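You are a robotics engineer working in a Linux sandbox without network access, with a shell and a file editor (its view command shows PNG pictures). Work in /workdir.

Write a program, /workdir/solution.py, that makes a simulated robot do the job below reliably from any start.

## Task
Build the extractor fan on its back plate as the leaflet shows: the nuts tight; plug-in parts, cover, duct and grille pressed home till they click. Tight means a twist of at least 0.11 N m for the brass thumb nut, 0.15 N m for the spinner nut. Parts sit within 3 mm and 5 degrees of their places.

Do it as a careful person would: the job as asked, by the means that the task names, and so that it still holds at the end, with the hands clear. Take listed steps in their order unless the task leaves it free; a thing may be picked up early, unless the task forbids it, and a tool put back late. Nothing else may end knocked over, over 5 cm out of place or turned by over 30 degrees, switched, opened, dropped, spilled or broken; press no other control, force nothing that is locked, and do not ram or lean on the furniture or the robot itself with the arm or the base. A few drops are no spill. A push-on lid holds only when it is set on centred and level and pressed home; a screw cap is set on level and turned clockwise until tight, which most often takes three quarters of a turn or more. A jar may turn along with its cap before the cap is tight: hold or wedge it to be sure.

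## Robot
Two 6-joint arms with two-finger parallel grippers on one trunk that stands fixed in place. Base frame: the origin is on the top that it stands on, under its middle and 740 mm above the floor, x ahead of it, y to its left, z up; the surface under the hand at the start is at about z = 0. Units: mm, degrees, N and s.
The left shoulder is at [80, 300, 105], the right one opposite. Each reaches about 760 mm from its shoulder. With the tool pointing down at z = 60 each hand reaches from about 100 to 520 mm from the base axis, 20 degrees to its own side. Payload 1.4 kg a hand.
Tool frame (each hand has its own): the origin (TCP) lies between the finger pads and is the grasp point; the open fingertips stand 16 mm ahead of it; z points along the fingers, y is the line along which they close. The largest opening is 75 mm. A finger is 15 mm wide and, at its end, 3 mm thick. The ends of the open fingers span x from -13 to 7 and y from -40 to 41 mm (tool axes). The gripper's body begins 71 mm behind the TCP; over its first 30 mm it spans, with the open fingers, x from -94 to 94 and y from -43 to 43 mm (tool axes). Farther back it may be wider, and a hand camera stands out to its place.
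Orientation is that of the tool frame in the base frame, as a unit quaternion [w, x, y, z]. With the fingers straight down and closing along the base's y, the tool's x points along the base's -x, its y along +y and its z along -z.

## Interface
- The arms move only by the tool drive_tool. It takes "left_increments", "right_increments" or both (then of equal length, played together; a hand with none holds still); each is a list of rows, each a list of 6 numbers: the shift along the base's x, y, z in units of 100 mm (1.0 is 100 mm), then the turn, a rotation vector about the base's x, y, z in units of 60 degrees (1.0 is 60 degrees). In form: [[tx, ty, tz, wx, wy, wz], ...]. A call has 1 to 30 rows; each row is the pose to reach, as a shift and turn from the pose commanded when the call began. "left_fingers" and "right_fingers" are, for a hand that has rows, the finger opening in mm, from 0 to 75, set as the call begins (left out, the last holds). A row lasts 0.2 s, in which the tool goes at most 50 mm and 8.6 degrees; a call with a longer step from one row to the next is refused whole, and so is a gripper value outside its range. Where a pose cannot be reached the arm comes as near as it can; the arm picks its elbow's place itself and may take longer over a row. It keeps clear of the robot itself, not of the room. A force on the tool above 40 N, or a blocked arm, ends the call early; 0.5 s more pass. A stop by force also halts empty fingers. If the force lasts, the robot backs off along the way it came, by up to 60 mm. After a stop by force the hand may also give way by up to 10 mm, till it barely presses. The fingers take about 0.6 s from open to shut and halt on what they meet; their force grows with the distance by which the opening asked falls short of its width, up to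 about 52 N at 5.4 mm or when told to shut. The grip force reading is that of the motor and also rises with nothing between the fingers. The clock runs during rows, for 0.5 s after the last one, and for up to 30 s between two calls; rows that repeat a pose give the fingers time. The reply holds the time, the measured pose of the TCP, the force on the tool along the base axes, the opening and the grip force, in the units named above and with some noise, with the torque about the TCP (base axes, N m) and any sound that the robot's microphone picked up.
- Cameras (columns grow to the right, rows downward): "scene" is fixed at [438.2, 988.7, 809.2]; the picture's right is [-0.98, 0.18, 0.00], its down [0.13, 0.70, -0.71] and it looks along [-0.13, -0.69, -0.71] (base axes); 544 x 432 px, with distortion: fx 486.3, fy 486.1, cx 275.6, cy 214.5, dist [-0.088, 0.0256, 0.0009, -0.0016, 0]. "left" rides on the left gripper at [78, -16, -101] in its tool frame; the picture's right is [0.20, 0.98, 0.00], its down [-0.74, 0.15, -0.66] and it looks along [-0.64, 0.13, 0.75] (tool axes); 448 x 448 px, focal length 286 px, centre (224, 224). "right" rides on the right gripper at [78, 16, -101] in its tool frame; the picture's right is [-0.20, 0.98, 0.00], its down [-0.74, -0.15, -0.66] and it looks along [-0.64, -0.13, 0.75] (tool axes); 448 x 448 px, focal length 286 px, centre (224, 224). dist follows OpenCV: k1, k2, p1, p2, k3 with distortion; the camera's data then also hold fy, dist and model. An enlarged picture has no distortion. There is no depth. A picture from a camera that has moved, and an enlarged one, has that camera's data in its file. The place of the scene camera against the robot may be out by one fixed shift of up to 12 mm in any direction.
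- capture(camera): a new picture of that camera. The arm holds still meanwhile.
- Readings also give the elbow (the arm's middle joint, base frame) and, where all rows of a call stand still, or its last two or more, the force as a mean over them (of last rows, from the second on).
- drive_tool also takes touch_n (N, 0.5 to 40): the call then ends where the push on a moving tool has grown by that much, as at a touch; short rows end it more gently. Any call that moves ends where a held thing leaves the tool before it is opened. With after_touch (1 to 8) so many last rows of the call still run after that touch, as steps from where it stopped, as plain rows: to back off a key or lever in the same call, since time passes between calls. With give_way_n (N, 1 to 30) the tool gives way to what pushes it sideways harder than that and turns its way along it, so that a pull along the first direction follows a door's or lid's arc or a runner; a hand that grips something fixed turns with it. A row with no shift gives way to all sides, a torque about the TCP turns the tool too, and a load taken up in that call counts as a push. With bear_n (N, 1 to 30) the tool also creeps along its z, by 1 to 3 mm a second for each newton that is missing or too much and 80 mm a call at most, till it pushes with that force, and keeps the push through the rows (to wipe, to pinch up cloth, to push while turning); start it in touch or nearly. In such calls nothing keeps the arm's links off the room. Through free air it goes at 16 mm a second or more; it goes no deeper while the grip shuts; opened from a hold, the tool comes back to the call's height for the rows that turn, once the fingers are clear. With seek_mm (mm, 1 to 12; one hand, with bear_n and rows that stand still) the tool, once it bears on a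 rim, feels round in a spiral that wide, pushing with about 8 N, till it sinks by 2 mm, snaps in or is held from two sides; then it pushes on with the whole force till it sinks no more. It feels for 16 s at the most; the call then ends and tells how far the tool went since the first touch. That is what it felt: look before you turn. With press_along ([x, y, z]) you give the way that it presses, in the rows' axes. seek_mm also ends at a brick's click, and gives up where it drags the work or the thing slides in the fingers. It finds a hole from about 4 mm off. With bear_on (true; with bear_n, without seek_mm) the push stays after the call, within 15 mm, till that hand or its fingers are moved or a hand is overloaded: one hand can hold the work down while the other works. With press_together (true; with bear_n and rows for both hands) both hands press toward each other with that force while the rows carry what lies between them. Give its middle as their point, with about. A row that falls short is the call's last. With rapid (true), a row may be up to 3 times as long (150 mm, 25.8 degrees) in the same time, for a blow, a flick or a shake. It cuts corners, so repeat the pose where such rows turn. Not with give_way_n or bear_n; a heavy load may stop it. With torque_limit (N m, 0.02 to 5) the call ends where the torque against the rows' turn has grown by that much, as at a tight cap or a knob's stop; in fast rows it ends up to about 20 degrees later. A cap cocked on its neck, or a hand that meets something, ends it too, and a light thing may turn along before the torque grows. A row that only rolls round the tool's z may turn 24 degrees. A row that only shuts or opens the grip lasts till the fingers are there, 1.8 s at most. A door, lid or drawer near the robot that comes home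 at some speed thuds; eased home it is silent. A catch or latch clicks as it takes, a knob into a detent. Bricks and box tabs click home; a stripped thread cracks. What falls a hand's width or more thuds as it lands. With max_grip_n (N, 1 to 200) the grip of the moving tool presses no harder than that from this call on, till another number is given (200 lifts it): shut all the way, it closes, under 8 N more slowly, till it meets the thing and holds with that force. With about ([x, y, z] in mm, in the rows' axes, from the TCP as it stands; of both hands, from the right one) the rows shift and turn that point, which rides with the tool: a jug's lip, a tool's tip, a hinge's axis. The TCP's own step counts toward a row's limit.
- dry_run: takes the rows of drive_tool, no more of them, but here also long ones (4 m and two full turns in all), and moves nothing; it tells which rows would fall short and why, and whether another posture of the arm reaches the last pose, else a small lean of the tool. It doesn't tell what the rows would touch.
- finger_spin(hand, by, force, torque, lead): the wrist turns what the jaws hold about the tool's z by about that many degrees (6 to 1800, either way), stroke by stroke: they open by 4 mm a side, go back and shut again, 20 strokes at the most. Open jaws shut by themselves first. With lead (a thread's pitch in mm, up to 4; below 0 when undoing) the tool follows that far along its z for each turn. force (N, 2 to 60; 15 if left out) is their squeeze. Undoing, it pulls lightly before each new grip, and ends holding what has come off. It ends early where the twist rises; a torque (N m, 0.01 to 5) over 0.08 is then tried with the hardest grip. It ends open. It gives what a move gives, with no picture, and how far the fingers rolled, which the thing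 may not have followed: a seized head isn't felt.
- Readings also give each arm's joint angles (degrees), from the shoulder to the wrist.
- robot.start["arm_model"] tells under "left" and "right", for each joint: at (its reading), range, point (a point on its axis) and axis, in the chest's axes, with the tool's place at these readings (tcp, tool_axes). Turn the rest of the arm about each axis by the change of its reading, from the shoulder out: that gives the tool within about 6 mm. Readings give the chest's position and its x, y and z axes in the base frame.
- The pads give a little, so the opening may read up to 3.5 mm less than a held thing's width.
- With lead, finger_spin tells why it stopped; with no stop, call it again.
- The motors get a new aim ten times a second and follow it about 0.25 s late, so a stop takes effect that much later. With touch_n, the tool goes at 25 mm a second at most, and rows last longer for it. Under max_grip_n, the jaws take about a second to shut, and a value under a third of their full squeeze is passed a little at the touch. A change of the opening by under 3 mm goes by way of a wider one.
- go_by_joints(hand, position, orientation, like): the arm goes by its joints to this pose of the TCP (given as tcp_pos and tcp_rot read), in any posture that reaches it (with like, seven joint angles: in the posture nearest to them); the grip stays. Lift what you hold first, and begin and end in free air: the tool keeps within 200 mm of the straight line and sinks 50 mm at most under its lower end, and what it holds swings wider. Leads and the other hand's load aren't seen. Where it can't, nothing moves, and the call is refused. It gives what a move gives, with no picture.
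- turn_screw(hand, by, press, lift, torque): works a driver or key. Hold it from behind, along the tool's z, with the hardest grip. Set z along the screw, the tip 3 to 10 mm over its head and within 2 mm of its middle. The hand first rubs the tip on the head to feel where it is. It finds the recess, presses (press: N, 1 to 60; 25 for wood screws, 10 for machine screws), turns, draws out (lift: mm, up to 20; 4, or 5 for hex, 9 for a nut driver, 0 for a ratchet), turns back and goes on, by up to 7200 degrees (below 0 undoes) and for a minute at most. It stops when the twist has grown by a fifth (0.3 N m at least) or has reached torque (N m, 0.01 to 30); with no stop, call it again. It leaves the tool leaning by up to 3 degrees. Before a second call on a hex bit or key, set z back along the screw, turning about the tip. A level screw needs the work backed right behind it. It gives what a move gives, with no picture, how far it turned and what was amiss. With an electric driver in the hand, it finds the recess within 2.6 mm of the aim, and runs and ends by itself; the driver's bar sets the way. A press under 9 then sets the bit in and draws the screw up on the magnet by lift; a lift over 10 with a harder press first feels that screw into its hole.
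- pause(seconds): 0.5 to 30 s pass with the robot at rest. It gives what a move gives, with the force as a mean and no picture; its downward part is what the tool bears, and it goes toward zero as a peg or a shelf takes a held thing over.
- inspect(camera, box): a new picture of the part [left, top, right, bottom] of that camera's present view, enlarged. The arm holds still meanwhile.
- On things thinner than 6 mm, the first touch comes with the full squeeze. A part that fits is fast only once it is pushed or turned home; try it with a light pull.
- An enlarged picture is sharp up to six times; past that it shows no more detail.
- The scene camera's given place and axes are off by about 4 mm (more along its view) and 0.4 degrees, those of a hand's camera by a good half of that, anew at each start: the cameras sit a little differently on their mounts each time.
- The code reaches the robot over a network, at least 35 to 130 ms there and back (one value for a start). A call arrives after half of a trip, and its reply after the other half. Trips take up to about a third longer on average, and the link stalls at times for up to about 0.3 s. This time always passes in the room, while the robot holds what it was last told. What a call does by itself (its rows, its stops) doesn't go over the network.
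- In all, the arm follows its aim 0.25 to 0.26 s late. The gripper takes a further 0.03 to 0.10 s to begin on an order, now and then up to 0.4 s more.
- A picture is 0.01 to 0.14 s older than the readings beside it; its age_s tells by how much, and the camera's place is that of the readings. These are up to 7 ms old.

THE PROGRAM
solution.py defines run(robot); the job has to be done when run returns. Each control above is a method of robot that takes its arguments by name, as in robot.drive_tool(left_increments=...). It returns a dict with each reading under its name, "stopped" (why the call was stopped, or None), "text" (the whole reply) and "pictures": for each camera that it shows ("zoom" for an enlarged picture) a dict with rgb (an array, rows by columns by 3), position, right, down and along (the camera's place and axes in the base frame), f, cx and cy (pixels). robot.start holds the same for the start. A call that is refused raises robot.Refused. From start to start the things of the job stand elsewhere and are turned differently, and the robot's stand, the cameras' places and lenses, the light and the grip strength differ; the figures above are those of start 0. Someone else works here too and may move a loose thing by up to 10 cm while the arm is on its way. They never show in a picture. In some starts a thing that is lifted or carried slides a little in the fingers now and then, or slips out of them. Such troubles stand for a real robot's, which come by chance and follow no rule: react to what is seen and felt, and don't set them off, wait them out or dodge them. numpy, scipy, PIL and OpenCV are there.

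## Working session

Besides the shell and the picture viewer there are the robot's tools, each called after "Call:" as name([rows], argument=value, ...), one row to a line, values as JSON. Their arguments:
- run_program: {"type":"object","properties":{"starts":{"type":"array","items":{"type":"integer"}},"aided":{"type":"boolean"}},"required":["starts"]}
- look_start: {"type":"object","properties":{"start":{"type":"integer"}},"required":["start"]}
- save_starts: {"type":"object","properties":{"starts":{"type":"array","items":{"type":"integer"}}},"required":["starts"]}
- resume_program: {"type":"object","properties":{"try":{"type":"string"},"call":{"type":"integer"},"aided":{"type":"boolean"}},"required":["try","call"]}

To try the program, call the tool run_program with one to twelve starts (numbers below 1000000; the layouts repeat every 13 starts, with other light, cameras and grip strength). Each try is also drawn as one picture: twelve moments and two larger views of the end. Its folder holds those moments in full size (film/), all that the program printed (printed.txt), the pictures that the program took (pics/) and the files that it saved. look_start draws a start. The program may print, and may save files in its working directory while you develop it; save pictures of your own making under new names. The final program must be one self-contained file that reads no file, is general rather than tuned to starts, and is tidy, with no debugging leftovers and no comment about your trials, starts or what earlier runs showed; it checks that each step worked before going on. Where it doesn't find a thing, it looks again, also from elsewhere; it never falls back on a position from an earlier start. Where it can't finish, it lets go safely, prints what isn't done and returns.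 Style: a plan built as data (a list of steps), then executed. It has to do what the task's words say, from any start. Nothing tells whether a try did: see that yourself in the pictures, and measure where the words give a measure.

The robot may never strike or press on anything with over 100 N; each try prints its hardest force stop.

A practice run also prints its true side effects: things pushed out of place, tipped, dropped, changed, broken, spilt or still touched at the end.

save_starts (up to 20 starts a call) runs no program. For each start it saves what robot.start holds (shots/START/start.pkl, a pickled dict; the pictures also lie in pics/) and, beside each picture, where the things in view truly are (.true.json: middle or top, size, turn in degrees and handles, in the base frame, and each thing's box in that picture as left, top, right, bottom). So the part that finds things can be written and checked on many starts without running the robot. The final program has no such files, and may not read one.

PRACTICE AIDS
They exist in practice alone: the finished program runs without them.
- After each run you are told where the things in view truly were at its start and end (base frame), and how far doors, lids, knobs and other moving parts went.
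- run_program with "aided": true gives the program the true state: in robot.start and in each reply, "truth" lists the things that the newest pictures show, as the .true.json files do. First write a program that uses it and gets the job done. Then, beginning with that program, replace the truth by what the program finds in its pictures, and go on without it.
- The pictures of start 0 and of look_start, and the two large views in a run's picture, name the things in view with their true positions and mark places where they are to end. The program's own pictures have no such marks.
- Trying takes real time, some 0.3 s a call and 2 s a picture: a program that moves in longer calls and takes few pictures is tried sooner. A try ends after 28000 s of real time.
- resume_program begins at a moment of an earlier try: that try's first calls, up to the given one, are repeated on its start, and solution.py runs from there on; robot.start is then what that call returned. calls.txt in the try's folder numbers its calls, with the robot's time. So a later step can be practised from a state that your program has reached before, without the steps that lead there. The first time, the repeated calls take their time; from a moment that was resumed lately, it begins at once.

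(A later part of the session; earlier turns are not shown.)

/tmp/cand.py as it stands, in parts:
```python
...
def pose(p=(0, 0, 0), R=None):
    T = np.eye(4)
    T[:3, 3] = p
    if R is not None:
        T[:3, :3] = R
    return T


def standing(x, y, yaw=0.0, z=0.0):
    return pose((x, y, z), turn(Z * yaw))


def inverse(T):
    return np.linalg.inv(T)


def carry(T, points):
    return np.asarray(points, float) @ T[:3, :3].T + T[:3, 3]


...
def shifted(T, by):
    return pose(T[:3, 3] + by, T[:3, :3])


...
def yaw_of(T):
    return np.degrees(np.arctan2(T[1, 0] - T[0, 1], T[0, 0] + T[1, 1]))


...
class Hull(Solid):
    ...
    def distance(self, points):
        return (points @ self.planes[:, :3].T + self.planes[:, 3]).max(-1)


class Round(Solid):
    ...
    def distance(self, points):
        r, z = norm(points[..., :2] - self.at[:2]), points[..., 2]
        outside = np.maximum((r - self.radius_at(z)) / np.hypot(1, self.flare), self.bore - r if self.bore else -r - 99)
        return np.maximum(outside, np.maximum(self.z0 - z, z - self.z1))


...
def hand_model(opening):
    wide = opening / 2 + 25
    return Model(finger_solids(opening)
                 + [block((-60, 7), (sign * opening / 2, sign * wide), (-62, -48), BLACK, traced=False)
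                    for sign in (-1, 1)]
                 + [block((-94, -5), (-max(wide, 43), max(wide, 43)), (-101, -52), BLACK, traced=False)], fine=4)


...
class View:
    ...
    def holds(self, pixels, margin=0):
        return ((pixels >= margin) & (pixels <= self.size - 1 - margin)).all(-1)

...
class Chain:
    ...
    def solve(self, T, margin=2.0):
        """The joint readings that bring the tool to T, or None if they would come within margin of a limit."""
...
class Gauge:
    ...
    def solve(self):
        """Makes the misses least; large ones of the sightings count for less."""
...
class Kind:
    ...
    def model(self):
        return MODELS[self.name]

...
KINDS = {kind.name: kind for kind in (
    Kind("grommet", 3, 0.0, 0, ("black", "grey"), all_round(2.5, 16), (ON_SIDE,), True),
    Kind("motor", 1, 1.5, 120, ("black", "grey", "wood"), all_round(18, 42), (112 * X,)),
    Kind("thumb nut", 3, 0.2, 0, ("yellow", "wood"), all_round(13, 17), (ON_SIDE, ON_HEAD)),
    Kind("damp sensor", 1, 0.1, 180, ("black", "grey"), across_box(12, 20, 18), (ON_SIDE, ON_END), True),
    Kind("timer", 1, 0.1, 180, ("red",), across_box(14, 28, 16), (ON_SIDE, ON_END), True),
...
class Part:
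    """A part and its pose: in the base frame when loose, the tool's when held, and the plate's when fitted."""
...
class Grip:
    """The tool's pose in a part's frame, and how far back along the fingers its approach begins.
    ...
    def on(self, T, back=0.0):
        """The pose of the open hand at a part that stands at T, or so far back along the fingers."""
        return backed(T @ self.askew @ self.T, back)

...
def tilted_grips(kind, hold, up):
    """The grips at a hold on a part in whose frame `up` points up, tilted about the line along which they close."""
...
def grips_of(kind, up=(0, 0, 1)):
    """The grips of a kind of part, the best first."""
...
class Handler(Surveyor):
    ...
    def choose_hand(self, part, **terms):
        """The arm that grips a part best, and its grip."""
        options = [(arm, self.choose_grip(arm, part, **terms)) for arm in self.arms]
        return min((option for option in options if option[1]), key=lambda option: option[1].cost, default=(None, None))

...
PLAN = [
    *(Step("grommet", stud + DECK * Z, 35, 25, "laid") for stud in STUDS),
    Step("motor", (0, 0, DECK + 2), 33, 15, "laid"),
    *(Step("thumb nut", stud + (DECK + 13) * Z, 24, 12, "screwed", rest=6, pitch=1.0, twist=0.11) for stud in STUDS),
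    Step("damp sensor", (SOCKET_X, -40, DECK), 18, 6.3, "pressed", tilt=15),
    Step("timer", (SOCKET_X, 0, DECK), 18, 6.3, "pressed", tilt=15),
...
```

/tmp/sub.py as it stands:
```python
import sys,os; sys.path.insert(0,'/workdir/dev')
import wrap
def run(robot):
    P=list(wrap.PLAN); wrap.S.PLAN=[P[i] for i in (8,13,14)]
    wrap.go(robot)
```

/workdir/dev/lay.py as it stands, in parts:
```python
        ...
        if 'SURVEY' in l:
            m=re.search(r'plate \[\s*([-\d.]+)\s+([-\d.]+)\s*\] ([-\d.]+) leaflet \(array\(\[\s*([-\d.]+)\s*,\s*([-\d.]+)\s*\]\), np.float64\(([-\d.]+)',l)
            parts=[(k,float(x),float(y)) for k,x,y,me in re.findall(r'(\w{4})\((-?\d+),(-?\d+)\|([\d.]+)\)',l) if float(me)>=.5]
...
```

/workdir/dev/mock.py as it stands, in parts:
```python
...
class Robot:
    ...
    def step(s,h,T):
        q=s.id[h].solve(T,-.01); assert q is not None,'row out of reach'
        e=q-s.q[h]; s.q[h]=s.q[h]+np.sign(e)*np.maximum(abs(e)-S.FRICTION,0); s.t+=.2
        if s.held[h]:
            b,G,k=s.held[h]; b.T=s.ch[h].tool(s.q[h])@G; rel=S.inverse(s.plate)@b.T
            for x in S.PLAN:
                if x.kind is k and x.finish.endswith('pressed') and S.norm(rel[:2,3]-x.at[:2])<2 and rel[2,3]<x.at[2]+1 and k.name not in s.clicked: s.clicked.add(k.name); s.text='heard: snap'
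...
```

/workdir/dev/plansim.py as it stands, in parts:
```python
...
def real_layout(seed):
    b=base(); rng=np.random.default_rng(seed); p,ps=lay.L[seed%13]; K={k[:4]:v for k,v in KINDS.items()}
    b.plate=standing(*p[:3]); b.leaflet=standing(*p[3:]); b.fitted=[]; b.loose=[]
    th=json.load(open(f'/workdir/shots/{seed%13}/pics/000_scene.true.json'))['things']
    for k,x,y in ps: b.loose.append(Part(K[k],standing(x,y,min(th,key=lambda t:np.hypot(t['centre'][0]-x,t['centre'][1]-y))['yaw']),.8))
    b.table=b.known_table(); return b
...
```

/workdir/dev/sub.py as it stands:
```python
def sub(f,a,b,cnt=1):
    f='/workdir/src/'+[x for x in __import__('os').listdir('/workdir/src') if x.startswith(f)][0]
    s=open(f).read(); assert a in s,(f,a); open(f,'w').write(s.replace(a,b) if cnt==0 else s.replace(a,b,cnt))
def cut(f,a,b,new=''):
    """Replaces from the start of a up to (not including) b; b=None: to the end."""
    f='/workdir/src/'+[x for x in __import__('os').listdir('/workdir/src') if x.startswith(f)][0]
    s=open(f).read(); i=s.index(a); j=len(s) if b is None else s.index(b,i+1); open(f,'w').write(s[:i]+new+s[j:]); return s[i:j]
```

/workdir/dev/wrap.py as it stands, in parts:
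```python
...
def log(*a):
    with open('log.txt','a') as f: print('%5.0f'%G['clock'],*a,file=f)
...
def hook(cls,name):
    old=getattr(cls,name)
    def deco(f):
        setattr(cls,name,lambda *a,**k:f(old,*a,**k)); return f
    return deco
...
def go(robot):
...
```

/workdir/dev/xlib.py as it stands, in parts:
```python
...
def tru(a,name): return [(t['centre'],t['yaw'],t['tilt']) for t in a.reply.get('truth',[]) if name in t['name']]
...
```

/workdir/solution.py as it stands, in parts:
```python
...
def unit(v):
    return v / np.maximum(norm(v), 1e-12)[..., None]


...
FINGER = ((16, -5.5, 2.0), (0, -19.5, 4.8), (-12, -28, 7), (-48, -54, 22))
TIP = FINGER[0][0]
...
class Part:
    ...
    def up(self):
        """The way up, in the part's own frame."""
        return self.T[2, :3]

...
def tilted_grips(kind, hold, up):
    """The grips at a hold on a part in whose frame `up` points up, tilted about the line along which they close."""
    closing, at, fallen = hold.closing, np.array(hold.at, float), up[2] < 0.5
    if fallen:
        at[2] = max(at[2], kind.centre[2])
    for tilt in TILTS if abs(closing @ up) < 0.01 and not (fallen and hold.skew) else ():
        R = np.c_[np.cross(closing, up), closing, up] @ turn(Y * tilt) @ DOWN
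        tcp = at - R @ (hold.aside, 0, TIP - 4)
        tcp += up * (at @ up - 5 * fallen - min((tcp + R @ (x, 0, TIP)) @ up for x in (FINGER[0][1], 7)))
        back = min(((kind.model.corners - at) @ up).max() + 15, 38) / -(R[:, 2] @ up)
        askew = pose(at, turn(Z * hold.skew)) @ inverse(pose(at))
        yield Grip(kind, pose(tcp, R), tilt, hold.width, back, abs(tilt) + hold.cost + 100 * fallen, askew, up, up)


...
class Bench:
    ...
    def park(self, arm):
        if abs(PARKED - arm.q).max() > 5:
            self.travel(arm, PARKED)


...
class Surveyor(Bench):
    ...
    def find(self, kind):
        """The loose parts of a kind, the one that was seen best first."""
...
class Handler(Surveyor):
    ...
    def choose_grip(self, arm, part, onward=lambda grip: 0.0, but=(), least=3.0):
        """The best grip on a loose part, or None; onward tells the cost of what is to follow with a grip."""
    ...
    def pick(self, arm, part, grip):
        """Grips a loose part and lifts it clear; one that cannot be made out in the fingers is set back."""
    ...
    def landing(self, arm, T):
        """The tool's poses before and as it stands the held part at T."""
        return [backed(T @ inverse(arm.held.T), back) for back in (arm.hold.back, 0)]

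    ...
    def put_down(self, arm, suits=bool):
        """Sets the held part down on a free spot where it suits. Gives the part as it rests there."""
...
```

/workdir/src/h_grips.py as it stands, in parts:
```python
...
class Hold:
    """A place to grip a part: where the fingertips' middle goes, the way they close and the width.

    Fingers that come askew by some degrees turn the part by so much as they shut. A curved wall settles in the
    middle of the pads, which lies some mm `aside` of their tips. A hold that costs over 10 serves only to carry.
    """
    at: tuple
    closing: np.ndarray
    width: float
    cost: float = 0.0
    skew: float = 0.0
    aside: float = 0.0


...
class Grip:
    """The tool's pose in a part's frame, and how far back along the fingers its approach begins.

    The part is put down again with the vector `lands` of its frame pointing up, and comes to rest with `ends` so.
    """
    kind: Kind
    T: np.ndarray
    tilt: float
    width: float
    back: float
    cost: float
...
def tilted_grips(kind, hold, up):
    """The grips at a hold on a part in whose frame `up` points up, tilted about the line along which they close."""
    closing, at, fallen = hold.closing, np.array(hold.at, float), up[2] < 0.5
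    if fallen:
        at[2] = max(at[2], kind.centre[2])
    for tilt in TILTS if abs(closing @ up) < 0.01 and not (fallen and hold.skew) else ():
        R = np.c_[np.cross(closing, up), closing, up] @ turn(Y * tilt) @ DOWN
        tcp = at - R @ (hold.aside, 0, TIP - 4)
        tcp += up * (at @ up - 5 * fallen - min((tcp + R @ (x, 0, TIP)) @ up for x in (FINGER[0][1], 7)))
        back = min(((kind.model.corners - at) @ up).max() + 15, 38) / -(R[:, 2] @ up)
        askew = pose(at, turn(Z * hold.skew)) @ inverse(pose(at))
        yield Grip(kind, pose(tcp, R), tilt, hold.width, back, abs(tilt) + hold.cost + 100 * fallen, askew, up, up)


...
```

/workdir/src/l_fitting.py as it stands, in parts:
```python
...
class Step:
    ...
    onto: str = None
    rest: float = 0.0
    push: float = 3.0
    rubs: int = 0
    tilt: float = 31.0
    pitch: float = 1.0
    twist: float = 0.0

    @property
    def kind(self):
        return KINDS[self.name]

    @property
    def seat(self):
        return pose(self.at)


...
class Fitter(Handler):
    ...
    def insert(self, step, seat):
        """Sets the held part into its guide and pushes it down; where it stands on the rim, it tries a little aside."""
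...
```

```bash
cd /workdir; cat > /tmp/d.py <<'E'
import sys; sys.path.insert(0,'/workdir/dev')
from xlib import *
def clearance(g,back,op=None,dz=0):
    hand,T=hand_model(op or g.opening),shifted(g.on(np.eye(4),back),dz*Z)
    return min(g.kind.model.distance(carry(T,hand.cloud)).min(),hand.distance(carry(inverse(T),g.kind.model.cloud)).min())
for k in KINDS.values():
    rows={}
    gs=grips_of(k)
    if k.period==0: gs=list(tilted_grips(k,k.holds[0],Z))
    if k.name=='cover': gs=[g for h in k.holds if h.at[1] in(0,48) and h.closing[0]>0 for g in tilted_grips(k,h,Z)]
    if k.name=='motor': gs=[g for h in k.holds[:10] for g in tilted_grips(k,h,Z)]
    if k.name=='impeller': gs=[g for h in k.holds[:5] for g in tilted_grips(k,h,Z)]
    for g in gs:
        if g.fits: rows.setdefault((abs(round(yaw_of(g.askew))),g.tilt),[]).append((clearance(g,0),min(clearance(g,b,dz=3*(1-b/g.back)) for b in np.arange(0,g.back+1,3.0))))
    for s in sorted({s for s,t in rows}):
        print(k.name,s,' '.join('%d:%.0f/%.0f'%(t,*np.min(rows[s,t],0)) for s2,t in sorted(rows) if s2==s))
E
timeout 550 python /tmp/d.py
```

```text
grommet 0 -62:8/8 -56:8/8 -53:8/8 -50:8/8 -47:8/8 -44:8/8 -41:8/8 -38:8/8 -31:8/8 -24:8/8 -15:8/8 -8:8/8 0:8/8 8:8/8 15:8/8 24:8/8 31:8/8 38:8/8 44:8/8 50:8/8
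motor 0 -62:5/8 -56:6/7 -53:5/7 -50:5/7 -47:5/8 -44:5/7 -41:5/7 -38:5/7 -31:5/7 -24:5/8 -15:6/8 -8:6/8 0:7/8 8:7/8 15:7/8 24:6/8 31:7/8 38:7/8 44:7/8 50:6/8
thumb nut 0 -62:8/8 -56:8/8 -53:8/8 -50:8/8 -47:8/8 -44:8/8 -41:8/8 -38:8/8 -31:8/8 -24:8/8 -15:8/8 -8:8/8 0:8/8 8:8/8 15:8/8 24:8/8 31:8/8 38:8/8 44:8/8 50:8/8
damp sensor 0 -62:8/8 -56:8/8 -53:8/8 -50:8/8 -47:8/8 -44:8/8 -41:8/8 -38:8/8 -31:8/8 -24:8/8 -15:8/8 -8:8/8 0:8/8 8:8/8 15:8/8 24:8/8 31:8/8 38:8/8 44:8/8 50:8/8
damp sensor 15 -62:11/11 -56:11/11 -53:11/11 -50:11/11 -47:11/11 -44:11/11 -41:11/11 -38:11/11 -31:11/11 -24:11/11 -15:11/11 -8:11/11 0:11/11 8:11/11 15:11/11 24:11/11 31:11/11 38:11/11 44:11/11 50:11/11
damp sensor 30 -62:14/14 -56:14/14 -53:14/14 -50:14/14 -47:14/14 -44:14/14 -41:14/14 -38:14/14 -31:14/14 -24:14/14 -15:14/14 -8:14/14 0:14/14 8:14/14 15:14/14 24:14/14 31:14/14 38:14/14 44:14/14 50:14/14
timer 0 -62:8/8 -56:8/8 -53:8/8 -50:8/8 -47:8/8 -44:8/8 -41:8/8 -38:8/8 -31:8/8 -24:8/8 -15:8/8 -8:8/8 0:8/8 8:8/8 15:8/8 24:8/8 31:8/8 38:8/8 44:8/8 50:8/8
timer 15 -62:10/10 -56:10/10 -53:10/10 -50:10/10 -47:10/10 -44:10/10 -41:10/10 -38:10/10 -31:11/10 -24:11/11 -15:11/11 -8:10/11 0:10/10 8:10/10 15:10/10 24:10/10 31:10/10 38:10/10 44:10/10 50:10/10
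timer 30 -62:13/13 -56:13/13 -53:13/13 -50:13/13 -47:13/13 -44:13/13 -41:13/13 -38:13/12 -31:13/13 -24:13/13 -15:13/13 -8:13/13 0:13/13 8:13/13 15:13/13 24:13/13 31:13/13 38:13/13 44:13/13 50:13/12
capacitor 0 -62:8/8 -56:8/8 -53:8/8 -50:8/8 -47:8/8 -44:8/8 -41:8/8 -38:8/8 -31:8/8 -24:8/8 -15:8/8 -8:8/8 0:8/8 8:8/8 15:8/8 24:8/8 31:8/8 38:8/8 44:8/8 50:8/8
cover 0 -62:8/8 -56:8/8 -53:8/8 -50:8/8 -47:8/8 -44:8/8 -41:8/8 -38:8/8 -31:8/8 -24:8/8 -15:8/8 -8:8/8 0:8/8 8:8/8 15:8/8 24:4/7 31:8/8 38:8/8 44:8/8 50:5/6
cover 12 -62:7/7 -56:8/8 -53:8/9 -50:9/9 -47:9/9 -44:9/9 -41:9/9 -38:9/9 -31:9/9 -24:10/10 -15:10/10 -8:10/10 0:8/10 8:8/8 15:7/8 24:6/7 31:3/6 38:3/4 44:1/2 50:1/1
cover 24 -62:3/4 -56:4/5 -53:4/5 -50:5/6 -47:5/6 -44:6/6 -41:6/6 -38:7/7 -31:7/7 -24:7/7 -15:7/7 -8:6/7 0:5/6 8:5/5 15:3/4 24:2/3
cover 36 -62:5/5 -56:5/5 -53:5/5 -50:4/4 -47:4/4 -44:2/2 -41:2/2 -38:2/2 -31:2/3 -24:3/3 -15:2/3 -8:1/2
impeller 0 -62:2/4 -56:2/4 -53:2/4 -50:3/5 -47:3/5 -44:3/5 -41:3/5 -38:3/5 -31:3/5 -24:2/4 -15:2/4 -8:2/4 0:2/4 8:2/4 15:2/5 24:3/5 31:3/5 38:3/5 44:2/4 50:2/4
spinner nut 0 -62:5/4 -56:4/4 -53:4/4 -50:4/4 -47:4/4 -44:4/4 -41:5/4 -38:5/4 -31:5/4 -24:4/4 -15:4/4 -8:4/4 0:4/4 8:5/4 15:4/4 24:5/4 31:5/4 38:4/4 44:5/4 50:5/4
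duct 0 -50:2/1 -47:3/2 -44:3/3 -41:3/3 -38:4/4 -31:6/6 -24:9/8 -15:9/9 -8:9/9 0:7/8 8:4/5 15:3/3
grille 0 -62:2/5 -56:2/4 -53:2/4 -50:2/4 -47:2/4 -44:2/4 -41:2/4 -38:2/4 -31:2/4 -24:2/4 -15:2/5 -8:2/5 0:2/5 8:2/5 15:2/5 24:2/5 31:2/5 38:2/5 44:2/5 50:2/5
```

```bash
cd /workdir; cat > /tmp/e.py <<'E'
import sys; sys.path.insert(0,'/workdir/dev')
from sub import *
sub('h_','''    Fingers that come askew by some degrees turn the part by so much as they shut. A curved wall settles in the
    middle of the pads, which lies some mm `aside` of their tips. A hold that costs over 10 serves only to carry.
''','''    Fingers that come askew by some degrees turn the part by so much as they shut. A tube's wall settles in the
    middle of the pads, which lies some mm `aside` of their tips; the more they lean, the wider they must open to
    pass its rim. A hold that costs over 10 serves only to carry.
''')
sub('h_','''    width: float
    back: float
''','''    width: float
    opening: int
    back: float
''')
sub('h_','''    @property
    def opening(self):
        return round(np.clip(self.width + 16 + abs(yaw_of(self.askew)), 32, 75))

''','')
sub('h_','''        yield Grip(kind, pose(tcp, R), tilt, hold.width, back, abs(tilt) + hold.cost + 100 * fallen, askew, up, up)
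''','''        opening = round(np.clip(hold.width + 16 + abs(tilt if hold.aside else hold.skew), 32, 75))
        cost = abs(tilt) + hold.cost + 100 * fallen
        yield Grip(kind, pose(tcp, R), tilt, hold.width, opening, back, cost, askew, up, up)
''')
sub('h_','''    """The tool's pose in a part's frame, and how far back along the fingers its approach begins.
''','''    """The tool's pose in a part's frame, the opening for its approach, and how far back along the fingers that begins.
''')
E
python /tmp/e.py; cat > /tmp/r.py <<'E'
import sys; sys.path.insert(0,'/workdir/dev')
from plansim import *
from why import why
k=KINDS['duct']
def clearance(g,back,op=None,dz=0):
    hand,T=hand_model(op or g.opening),shifted(g.on(np.eye(4),back),dz*Z)
    return min(g.kind.model.distance(carry(T,hand.cloud)).min(),hand.distance(carry(inverse(T),g.kind.model.cloud)).min())
for h in (64,72):
  print([(g.tilt,g.opening,round(clearance(g,0),1),round(min(clearance(g,b) for b in np.arange(0,g.back,1.0)),1)) for g in tilted_grips(k,replace(k.holds[0],at=(61,0,h)),Z) if g.fits and abs(g.tilt)>40])
b=real_layout(1000+(9-1000)%13); d=next(p for p in b.loose if p.kind is k)
b.loose=[d]; b.fitted=[Part(s.kind,s.seat) for s in PLAN[:13]]
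for x in (690,712,730,740,750,760,770,780):
    d.T=standing(x,190,0); arm,g=b.choose_hand(d)
    if g is None: arm,g=b.choose_hand(d,least=1.0); print('least')
    print(x,g and (arm.name,g.tilt,g.opening,arm.chain.solve(g.on(d.T),0).round()))
E
timeout 300 python /tmp/r.py | sed 's/np.float64//g'
```

```text
[(-41, 60, (10.6), (9.6)), (-44, 63, (10.5), (8.7)), (-47, 66, (8.5), (7.6)), (-50, 69, (6.6), (6.6)), (-53, 72, (6.3), (5.2)), (-56, 75, (6.1), (3.9))]
[(-41, 60, (13.1), (12.7)), (-44, 63, (13.2), (12.2)), (-47, 66, (12.4), (11.4)), (-50, 69, (10.5), (10.5)), (-53, 72, (10.5), (9.5)), (-56, 75, (9.7), (8.4)), (-62, 75, (5.1), (5.0))]
690 ('left', -47, 66, array([ 7., 55., 45., 38., 99.,  7.]))
712 ('left', -50, 69, array([  7.,  60.,  37.,  37., 100.,   6.]))
730 ('left', -56, 75, array([  7.,  59.,  44.,  26., 101.,   5.]))
740 ('left', -56, 75, array([ 11.,  63.,  36.,  31.,  74., -13.]))
750 ('left', -62, 75, array([  7.,  60.,  46.,  16., 101.,   4.]))
760 ('left', -62, 75, array([  7.,  65.,  37.,  21., 101.,   4.]))
least
770 None
least
780 None
```

```bash
cd /workdir; cat > /tmp/e.py <<'E'
import sys; sys.path.insert(0,'/workdir/dev')
from sub import *
sub('h_','''the more they lean, the wider they must open to
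    pass its rim. A hold''','''the more they lean, the wider and higher they
    must come to pass its rim. A hold''')
sub('h_','''    closing, at, fallen = hold.closing, np.array(hold.at, float), up[2] < 0.5
''','''    closing, at, fallen, tube = hold.closing, np.array(hold.at, float), up[2] < 0.5, hold.aside != 0
''')
sub('h_','''        tcp += up * (at @ up - 5 * fallen - min((tcp + R @ (x, 0, TIP)) @ up for x in (FINGER[0][1], 7)))
''','''        rise = -5 if fallen else tube * (tilt / 20) ** 2
        tcp += up * (at @ up + rise - min((tcp + R @ (x, 0, TIP)) @ up for x in (FINGER[0][1], 7)))
''')
sub('h_','abs(tilt if hold.aside else hold.skew)','abs(tilt if tube else hold.skew)')
E
python /tmp/e.py; timeout 300 python /tmp/r.py | sed 's/np.float64//g'
cat > dev/exp_duct.py <<'E'
import sys; sys.path.insert(0,'/workdir/dev')
import wrap as W
from xlib import *
P=list(W.PLAN); W.S.PLAN=[P[13]]
done=[]
@W.hook(Fitter,'fetch')
def _(old,b,step):
    arm=b.worker
    while len(done)<3:
        done.append(1)
        d=b.find(step.kind)[0]; b.park(b.helper)
        want=(-47,-53,-62)[len(done)-1]
        g=b.choose_grip(arm,d,lambda g:0.0 if g.tilt<=want else np.inf)
        W.log('EXP before',tru(arm,'duct'))
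        b.pick(arm,d,g)
        W.log('EXP held',tru(arm,'duct'))
        out=unit((d.centre-arm.chain.base)*(1,1,0))
        for by in ((45,40,35,30,25,20,15,10,0) if len(done)==3 else (0,)):
            T=shifted(d.T,by*out)
            if arm.chain.solve(b.landing(arm,T)[1],2.5) is not None: break
        b.choose_spot=lambda arm,suits:T
        try: b.put_down(arm)
        finally: del b.choose_spot
        b.park(arm)
    return old(b,step)
def run(robot):
    W.go(robot)
E
cp dev/exp_duct.py solution.py; cat dev/mock.py | head -20
```

```text
[(-41, 60, (11.7), (11.2)), (-44, 63, (11.0), (10.8)), (-47, 66, (10.5), (10.3)), (-50, 69, (10.5), (9.7)), (-53, 72, (10.4), (9.1)), (-56, 75, (9.7), (8.4)), (-62, 75, (6.7), (6.0))]
[(-41, 60, (14.4), (14.4)), (-44, 63, (14.6), (14.3)), (-47, 66, (14.7), (14.1)), (-50, 69, (15.2), (13.7)), (-53, 72, (15.5), (13.2)), (-56, 75, (14.4), (12.7)), (-62, 75, (11.9), (11.0))]
690 ('left', -47, 66, array([ 7., 55., 44., 39., 99.,  7.]))
712 ('left', -50, 69, array([ 12.,  59.,  37.,  39.,  76., -14.]))
730 ('left', -56, 75, array([  7.,  59.,  42.,  28., 101.,   5.]))
740 ('left', -62, 75, array([  7.,  56.,  51.,  15., 101.,   4.]))
750 ('left', -62, 75, array([  7.,  60.,  44.,  19., 101.,   4.]))
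760 ('left', -62, 75, array([ 10.,  64.,  35.,  24.,  72., -12.]))
least
770 None
least
780 None
"""Offline stand-in for the robot: kinematics, dead bands, ray-cast pictures. Catches crashes only."""
import sys,json,runpy,os,time; sys.path.insert(0,'/workdir/dev')
import lib,numpy as np,cv2; S=lib.load()
from scipy.spatial.transform import Rotation
NAMES={'motor grommet':'grommet','fan motor':'motor','impeller':'impeller','brass thumb nut':'thumb nut','spinner nut':'spinner nut','motor capacitor':'capacitor','timer module':'timer','damp sensor':'damp sensor','wiring cover':'cover','fan duct':'duct','fan grille':'grille'}
def truth_bodies(truth):
    out=[]
    for t in truth:
        T=S.standing(*t['centre'][:2],t['yaw'])
        if 'leaflet' in t['name']: out.append(S.Body(S.LEAFLET,T))
        elif t['name'] in NAMES: out.append(S.Body(S.MODELS[NAMES[t['name']]],T@S.pose((0,-11*(t['name']=='fan motor'),0))))
    return out
class Robot:
    class Refused(Exception): pass
    def __init__(s,n,plate=(376,212,-92)):
        rng=np.random.default_rng(n); s.truth=json.load(open(f'/workdir/shots/{n%13}/pics/000_scene.true.json'))['things']
        s.bodies=truth_bodies(s.truth)+[S.Body(S.PLATE,S.standing(*plate)),S.Body(S.MAST,np.eye(4))]+[S.Body(S.ARM_FOOT,S.pose((60,y,0))) for y in(300,-300)]
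        s.ch={h:S.Chain(h,S.FLAW_MEAN+rng.normal(size=21)*S.FLAW_SPREAD*.6) for h in('left','right')}; s.id={h:S.Chain(h) for h in s.ch}
        s.q={h:np.array([.6,24.7,76.4,79.1,89.2,.7]) for h in s.ch}; s.cmd={h:s.id[h].tool(s.q[h]) for h in s.ch}; s.w={h:75. for h in s.ch}; s.t=0; s.calls=0
        s.held={h:None for h in s.ch}; s.text=''; s.stop=None; s.plate=S.standing(*plate); s.clicked=set(); s.mz=0.05; s.rng=rng
```

Call:
run_program(starts=[9,12,10,7], aided=true)

```text
start 9: the program ran to its end; ended at 371 s after 241 calls; force stops 0; side effects: none; picture: runs/058_start9/film.png
truly, at the start (base frame, mm): motor grommet middle [422.0, 301.0, 5.0], turned 180.0 degrees; motor grommet middle [533.0, 183.0, 5.0], turned 163.0 degrees; motor grommet middle [173.0, -4.0, 5.0], turned -51.0 degrees; fan motor middle [347.0, 349.0, 39.0], turned 109.0 degrees; impeller middle [363.0, -139.0, 15.0], turned 71.0 degrees; brass thumb nut middle [307.0, 178.0, 11.0], turned -27.0 degrees; brass thumb nut middle [397.0, 250.0, 11.0], turned 116.0 degrees; brass thumb nut middle [217.0, -10.0, 11.0], turned -74.0 degrees; spinner nut middle [292.0, 231.0, 10.0], turned 161.0 degrees; motor capacitor middle [110.0, 120.0, 16.0], turned 104.0 degrees; timer module middle [290.0, -18.0, 15.0], turned -90.0 degrees; damp sensor middle [220.0, 163.0, 13.0], turned 15.0 degrees; wiring cover middle [140.0, -120.0, 21.0], turned -67.0 degrees; fan duct middle [712.0, 193.0, 46.0], turned -47.0 degrees; fan grille middle [492.0, 429.0, 12.0], turned -28.0 degrees; fan leaflet middle [620.0, -186.0, 133.0], turned -137.0 degrees
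truly, at the end (base frame, mm): motor grommet middle [422.0, 301.0, 5.0], turned 180.0 degrees; motor grommet middle [173.0, -4.0, 5.0], turned -51.0 degrees; fan motor middle [347.0, 349.0, 39.0], turned 109.0 degrees; impeller middle [363.0, -139.0, 15.0], turned 71.0 degrees; brass thumb nut middle [307.0, 178.0, 11.0], turned -27.0 degrees; brass thumb nut middle [397.0, 250.0, 11.0], turned 116.0 degrees; brass thumb nut middle [217.0, -10.0, 11.0], turned -74.0 degrees; spinner nut middle [292.0, 231.0, 10.0], turned 161.0 degrees; motor capacitor middle [110.0, 120.0, 16.0], turned 104.0 degrees; timer module middle [290.0, -18.0, 15.0], turned -90.0 degrees; damp sensor middle [220.0, 163.0, 13.0], turned 15.0 degrees; wiring cover middle [140.0, -120.0, 21.0], turned -67.0 degrees; fan duct middle [424.0, 99.0, 64.0], turned -68.0 degrees; fan grille middle [492.0, 429.0, 12.0], turned -28.0 degrees; fan leaflet middle [620.0, -186.0, 133.0], turned -137.0 degrees
Trying again: the fingers have no good hold on the duct.

start 12: the program ran to its end; ended at 400 s after 240 calls; force stops 0; side effects: none; picture: runs/058_start12/film.png
truly, at the start (base frame, mm): motor grommet middle [386.0, 330.0, 5.0], turned -52.0 degrees; motor grommet middle [140.0, -33.0, 5.0], turned 22.0 degrees; fan motor middle [230.0, 85.0, 39.0], turned -128.0 degrees; impeller middle [313.0, -66.0, 15.0], turned 36.0 degrees; brass thumb nut middle [175.0, 140.0, 11.0], turned 78.0 degrees; brass thumb nut middle [533.0, 99.0, 11.0], turned -141.0 degrees; brass thumb nut middle [510.0, 278.0, 11.0], turned 36.0 degrees; spinner nut middle [376.0, 432.0, 10.0], turned -110.0 degrees; motor capacitor middle [468.0, -7.0, 16.0], turned 174.0 degrees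; timer module middle [97.0, -113.0, 15.0], turned -46.0 degrees; damp sensor middle [98.0, 27.0, 13.0], turned -119.0 degrees; wiring cover middle [173.0, -185.0, 21.0], turned -54.0 degrees; fan duct middle [718.0, 274.0, 46.0], turned -150.0 degrees; fan grille middle [606.0, 440.0, 12.0], turned -18.0 degrees; fan leaflet middle [600.0, -76.0, 133.0], turned -134.0 degrees
truly, at the end (base frame, mm): motor grommet middle [230.0, 200.0, 5.0], turned 165.0 degrees; motor grommet middle [140.0, -33.0, 5.0], turned 22.0 degrees; fan motor middle [230.0, 85.0, 39.0], turned -128.0 degrees; impeller middle [313.0, -66.0, 15.0], turned 36.0 degrees; brass thumb nut middle [175.0, 140.0, 11.0], turned 78.0 degrees; brass thumb nut middle [533.0, 99.0, 11.0], turned -141.0 degrees; brass thumb nut middle [510.0, 278.0, 11.0], turned 36.0 degrees; spinner nut middle [376.0, 432.0, 10.0], turned -110.0 degrees; motor capacitor middle [468.0, -7.0, 16.0], turned 174.0 degrees; timer module middle [97.0, -113.0, 15.0], turned -46.0 degrees; damp sensor middle [98.0, 27.0, 13.0], turned -119.0 degrees; wiring cover middle [173.0, -185.0, 21.0], turned -54.0 degrees; fan duct middle [424.0, 170.0, 64.0], turned 115.0 degrees; fan grille middle [606.0, 440.0, 12.0], turned -18.0 degrees; fan leaflet middle [600.0, -76.0, 133.0], turned -134.0 degrees
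Trying again: the duct is not where it was.

start 10: the program ran to its end; ended at 778 s after 519 calls; force stops 0; side effects: xf duct is still touched; picture: runs/058_start10/film.png
truly, at the start (base frame, mm): motor grommet middle [195.0, 209.0, 5.0], turned 104.0 degrees; motor grommet middle [644.0, 101.0, 5.0], turned 135.0 degrees; motor grommet middle [389.0, 253.0, 5.0], turned 117.0 degrees; fan motor middle [197.0, 17.0, 39.0], turned 14.0 degrees; impeller middle [462.0, -73.0, 15.0], turned -52.0 degrees; brass thumb nut middle [616.0, 53.0, 11.0], turned 9.0 degrees; brass thumb nut middle [512.0, 4.0, 11.0], turned -32.0 degrees; brass thumb nut middle [344.0, 275.0, 11.0], turned 140.0 degrees; spinner nut middle [327.0, 0.0, 10.0], turned -94.0 degrees; motor capacitor middle [306.0, 150.0, 16.0], turned -42.0 degrees; timer module middle [371.0, -121.0, 15.0], turned -123.0 degrees; damp sensor middle [297.0, -114.0, 13.0], turned 77.0 degrees; wiring cover middle [238.0, -232.0, 21.0], turned 73.0 degrees; fan duct middle [684.0, 253.0, 46.0], turned 136.0 degrees; fan grille middle [544.0, 370.0, 12.0], turned 108.0 degrees; fan leaflet middle [685.0, -112.0, 133.0], turned -138.0 degrees
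truly, at the end (base frame, mm): motor grommet middle [195.0, 209.0, 5.0], turned 104.0 degrees; motor grommet middle [644.0, 101.0, 5.0], turned 135.0 degrees; motor grommet middle [389.0, 253.0, 5.0], turned 117.0 degrees; fan motor middle [197.0, 17.0, 39.0], turned 14.0 degrees; impeller middle [462.0, -73.0, 15.0], turned -52.0 degrees; brass thumb nut middle [616.0, 53.0, 11.0], turned 9.0 degrees; brass thumb nut middle [512.0, 4.0, 11.0], turned -32.0 degrees; brass thumb nut middle [344.0, 275.0, 11.0], turned 140.0 degrees; spinner nut middle [327.0, 0.0, 10.0], turned -94.0 degrees; motor capacitor middle [306.0, 150.0, 16.0], turned -42.0 degrees; timer module middle [371.0, -121.0, 15.0], turned -123.0 degrees; damp sensor middle [297.0, -114.0, 13.0], turned 77.0 degrees; wiring cover middle [120.0, -61.0, 66.0], turned -169.0 degrees; fan duct middle [96.0, -55.0, 67.0], turned 40.0 degrees; fan grille middle [544.0, 370.0, 12.0], turned 108.0 degrees
Trying again: the fingers have no good hold on the duct.
Trying again: the duct is not where it was.
Stopped: no duct is to be seen. Not done: duct.

start 7: the program ran to its end; ended at 320 s after 184 calls; force stops 0; side effects: none; picture: runs/058_start7/film.png
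truly, at the start (base frame, mm): motor grommet middle [391.0, 259.0, 5.0], turned 9.0 degrees; motor grommet middle [259.0, 128.0, 5.0], turned 92.0 degrees; motor grommet middle [251.0, 230.0, 5.0], turned -171.0 degrees; fan motor middle [499.0, -43.0, 39.0], turned 46.0 degrees; impeller middle [346.0, -138.0, 15.0], turned 52.0 degrees; brass thumb nut middle [111.0, -29.0, 11.0], turned -100.0 degrees; brass thumb nut middle [305.0, 258.0, 11.0], turned 157.0 degrees; brass thumb nut middle [189.0, 132.0, 11.0], turned 165.0 degrees; spinner nut middle [217.0, 2.0, 10.0], turned 110.0 degrees; motor capacitor middle [149.0, -117.0, 16.0], turned -101.0 degrees; timer module middle [16.0, -136.0, 15.0], turned 108.0 degrees; damp sensor middle [312.0, -309.0, 13.0], turned 175.0 degrees; wiring cover middle [240.0, -68.0, 21.0], turned 133.0 degrees; fan duct middle [665.0, 217.0, 46.0], turned 163.0 degrees; fan grille middle [545.0, 432.0, 12.0], turned 158.0 degrees; fan leaflet middle [628.0, -166.0, 133.0], turned -139.0 degrees
truly, at the end (base frame, mm): motor grommet middle [391.0, 259.0, 5.0], turned 9.0 degrees; motor grommet middle [259.0, 128.0, 5.0], turned 92.0 degrees; motor grommet middle [251.0, 230.0, 5.0], turned -171.0 degrees; fan motor middle [499.0, -43.0, 39.0], turned 46.0 degrees; impeller middle [346.0, -138.0, 15.0], turned 52.0 degrees; brass thumb nut middle [111.0, -29.0, 11.0], turned -100.0 degrees; brass thumb nut middle [305.0, 258.0, 11.0], turned 157.0 degrees; brass thumb nut middle [189.0, 132.0, 11.0], turned 165.0 degrees; spinner nut middle [217.0, 2.0, 10.0], turned 110.0 degrees; motor capacitor middle [149.0, -117.0, 16.0], turned -101.0 degrees; timer module middle [16.0, -136.0, 15.0], turned 108.0 degrees;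 damp sensor middle [312.0, -309.0, 13.0], turned 175.0 degrees; wiring cover middle [240.0, -68.0, 21.0], turned 133.0 degrees; fan duct middle [424.0, 99.0, 64.0], turned 135.0 degrees; fan grille middle [545.0, 432.0, 12.0], turned 158.0 degrees; fan leaflet middle [628.0, -166.0, 133.0], turned -139.0 degrees
Trying again: the fingers have no good hold on the duct.
Trying again: the duct is not where it was.
```

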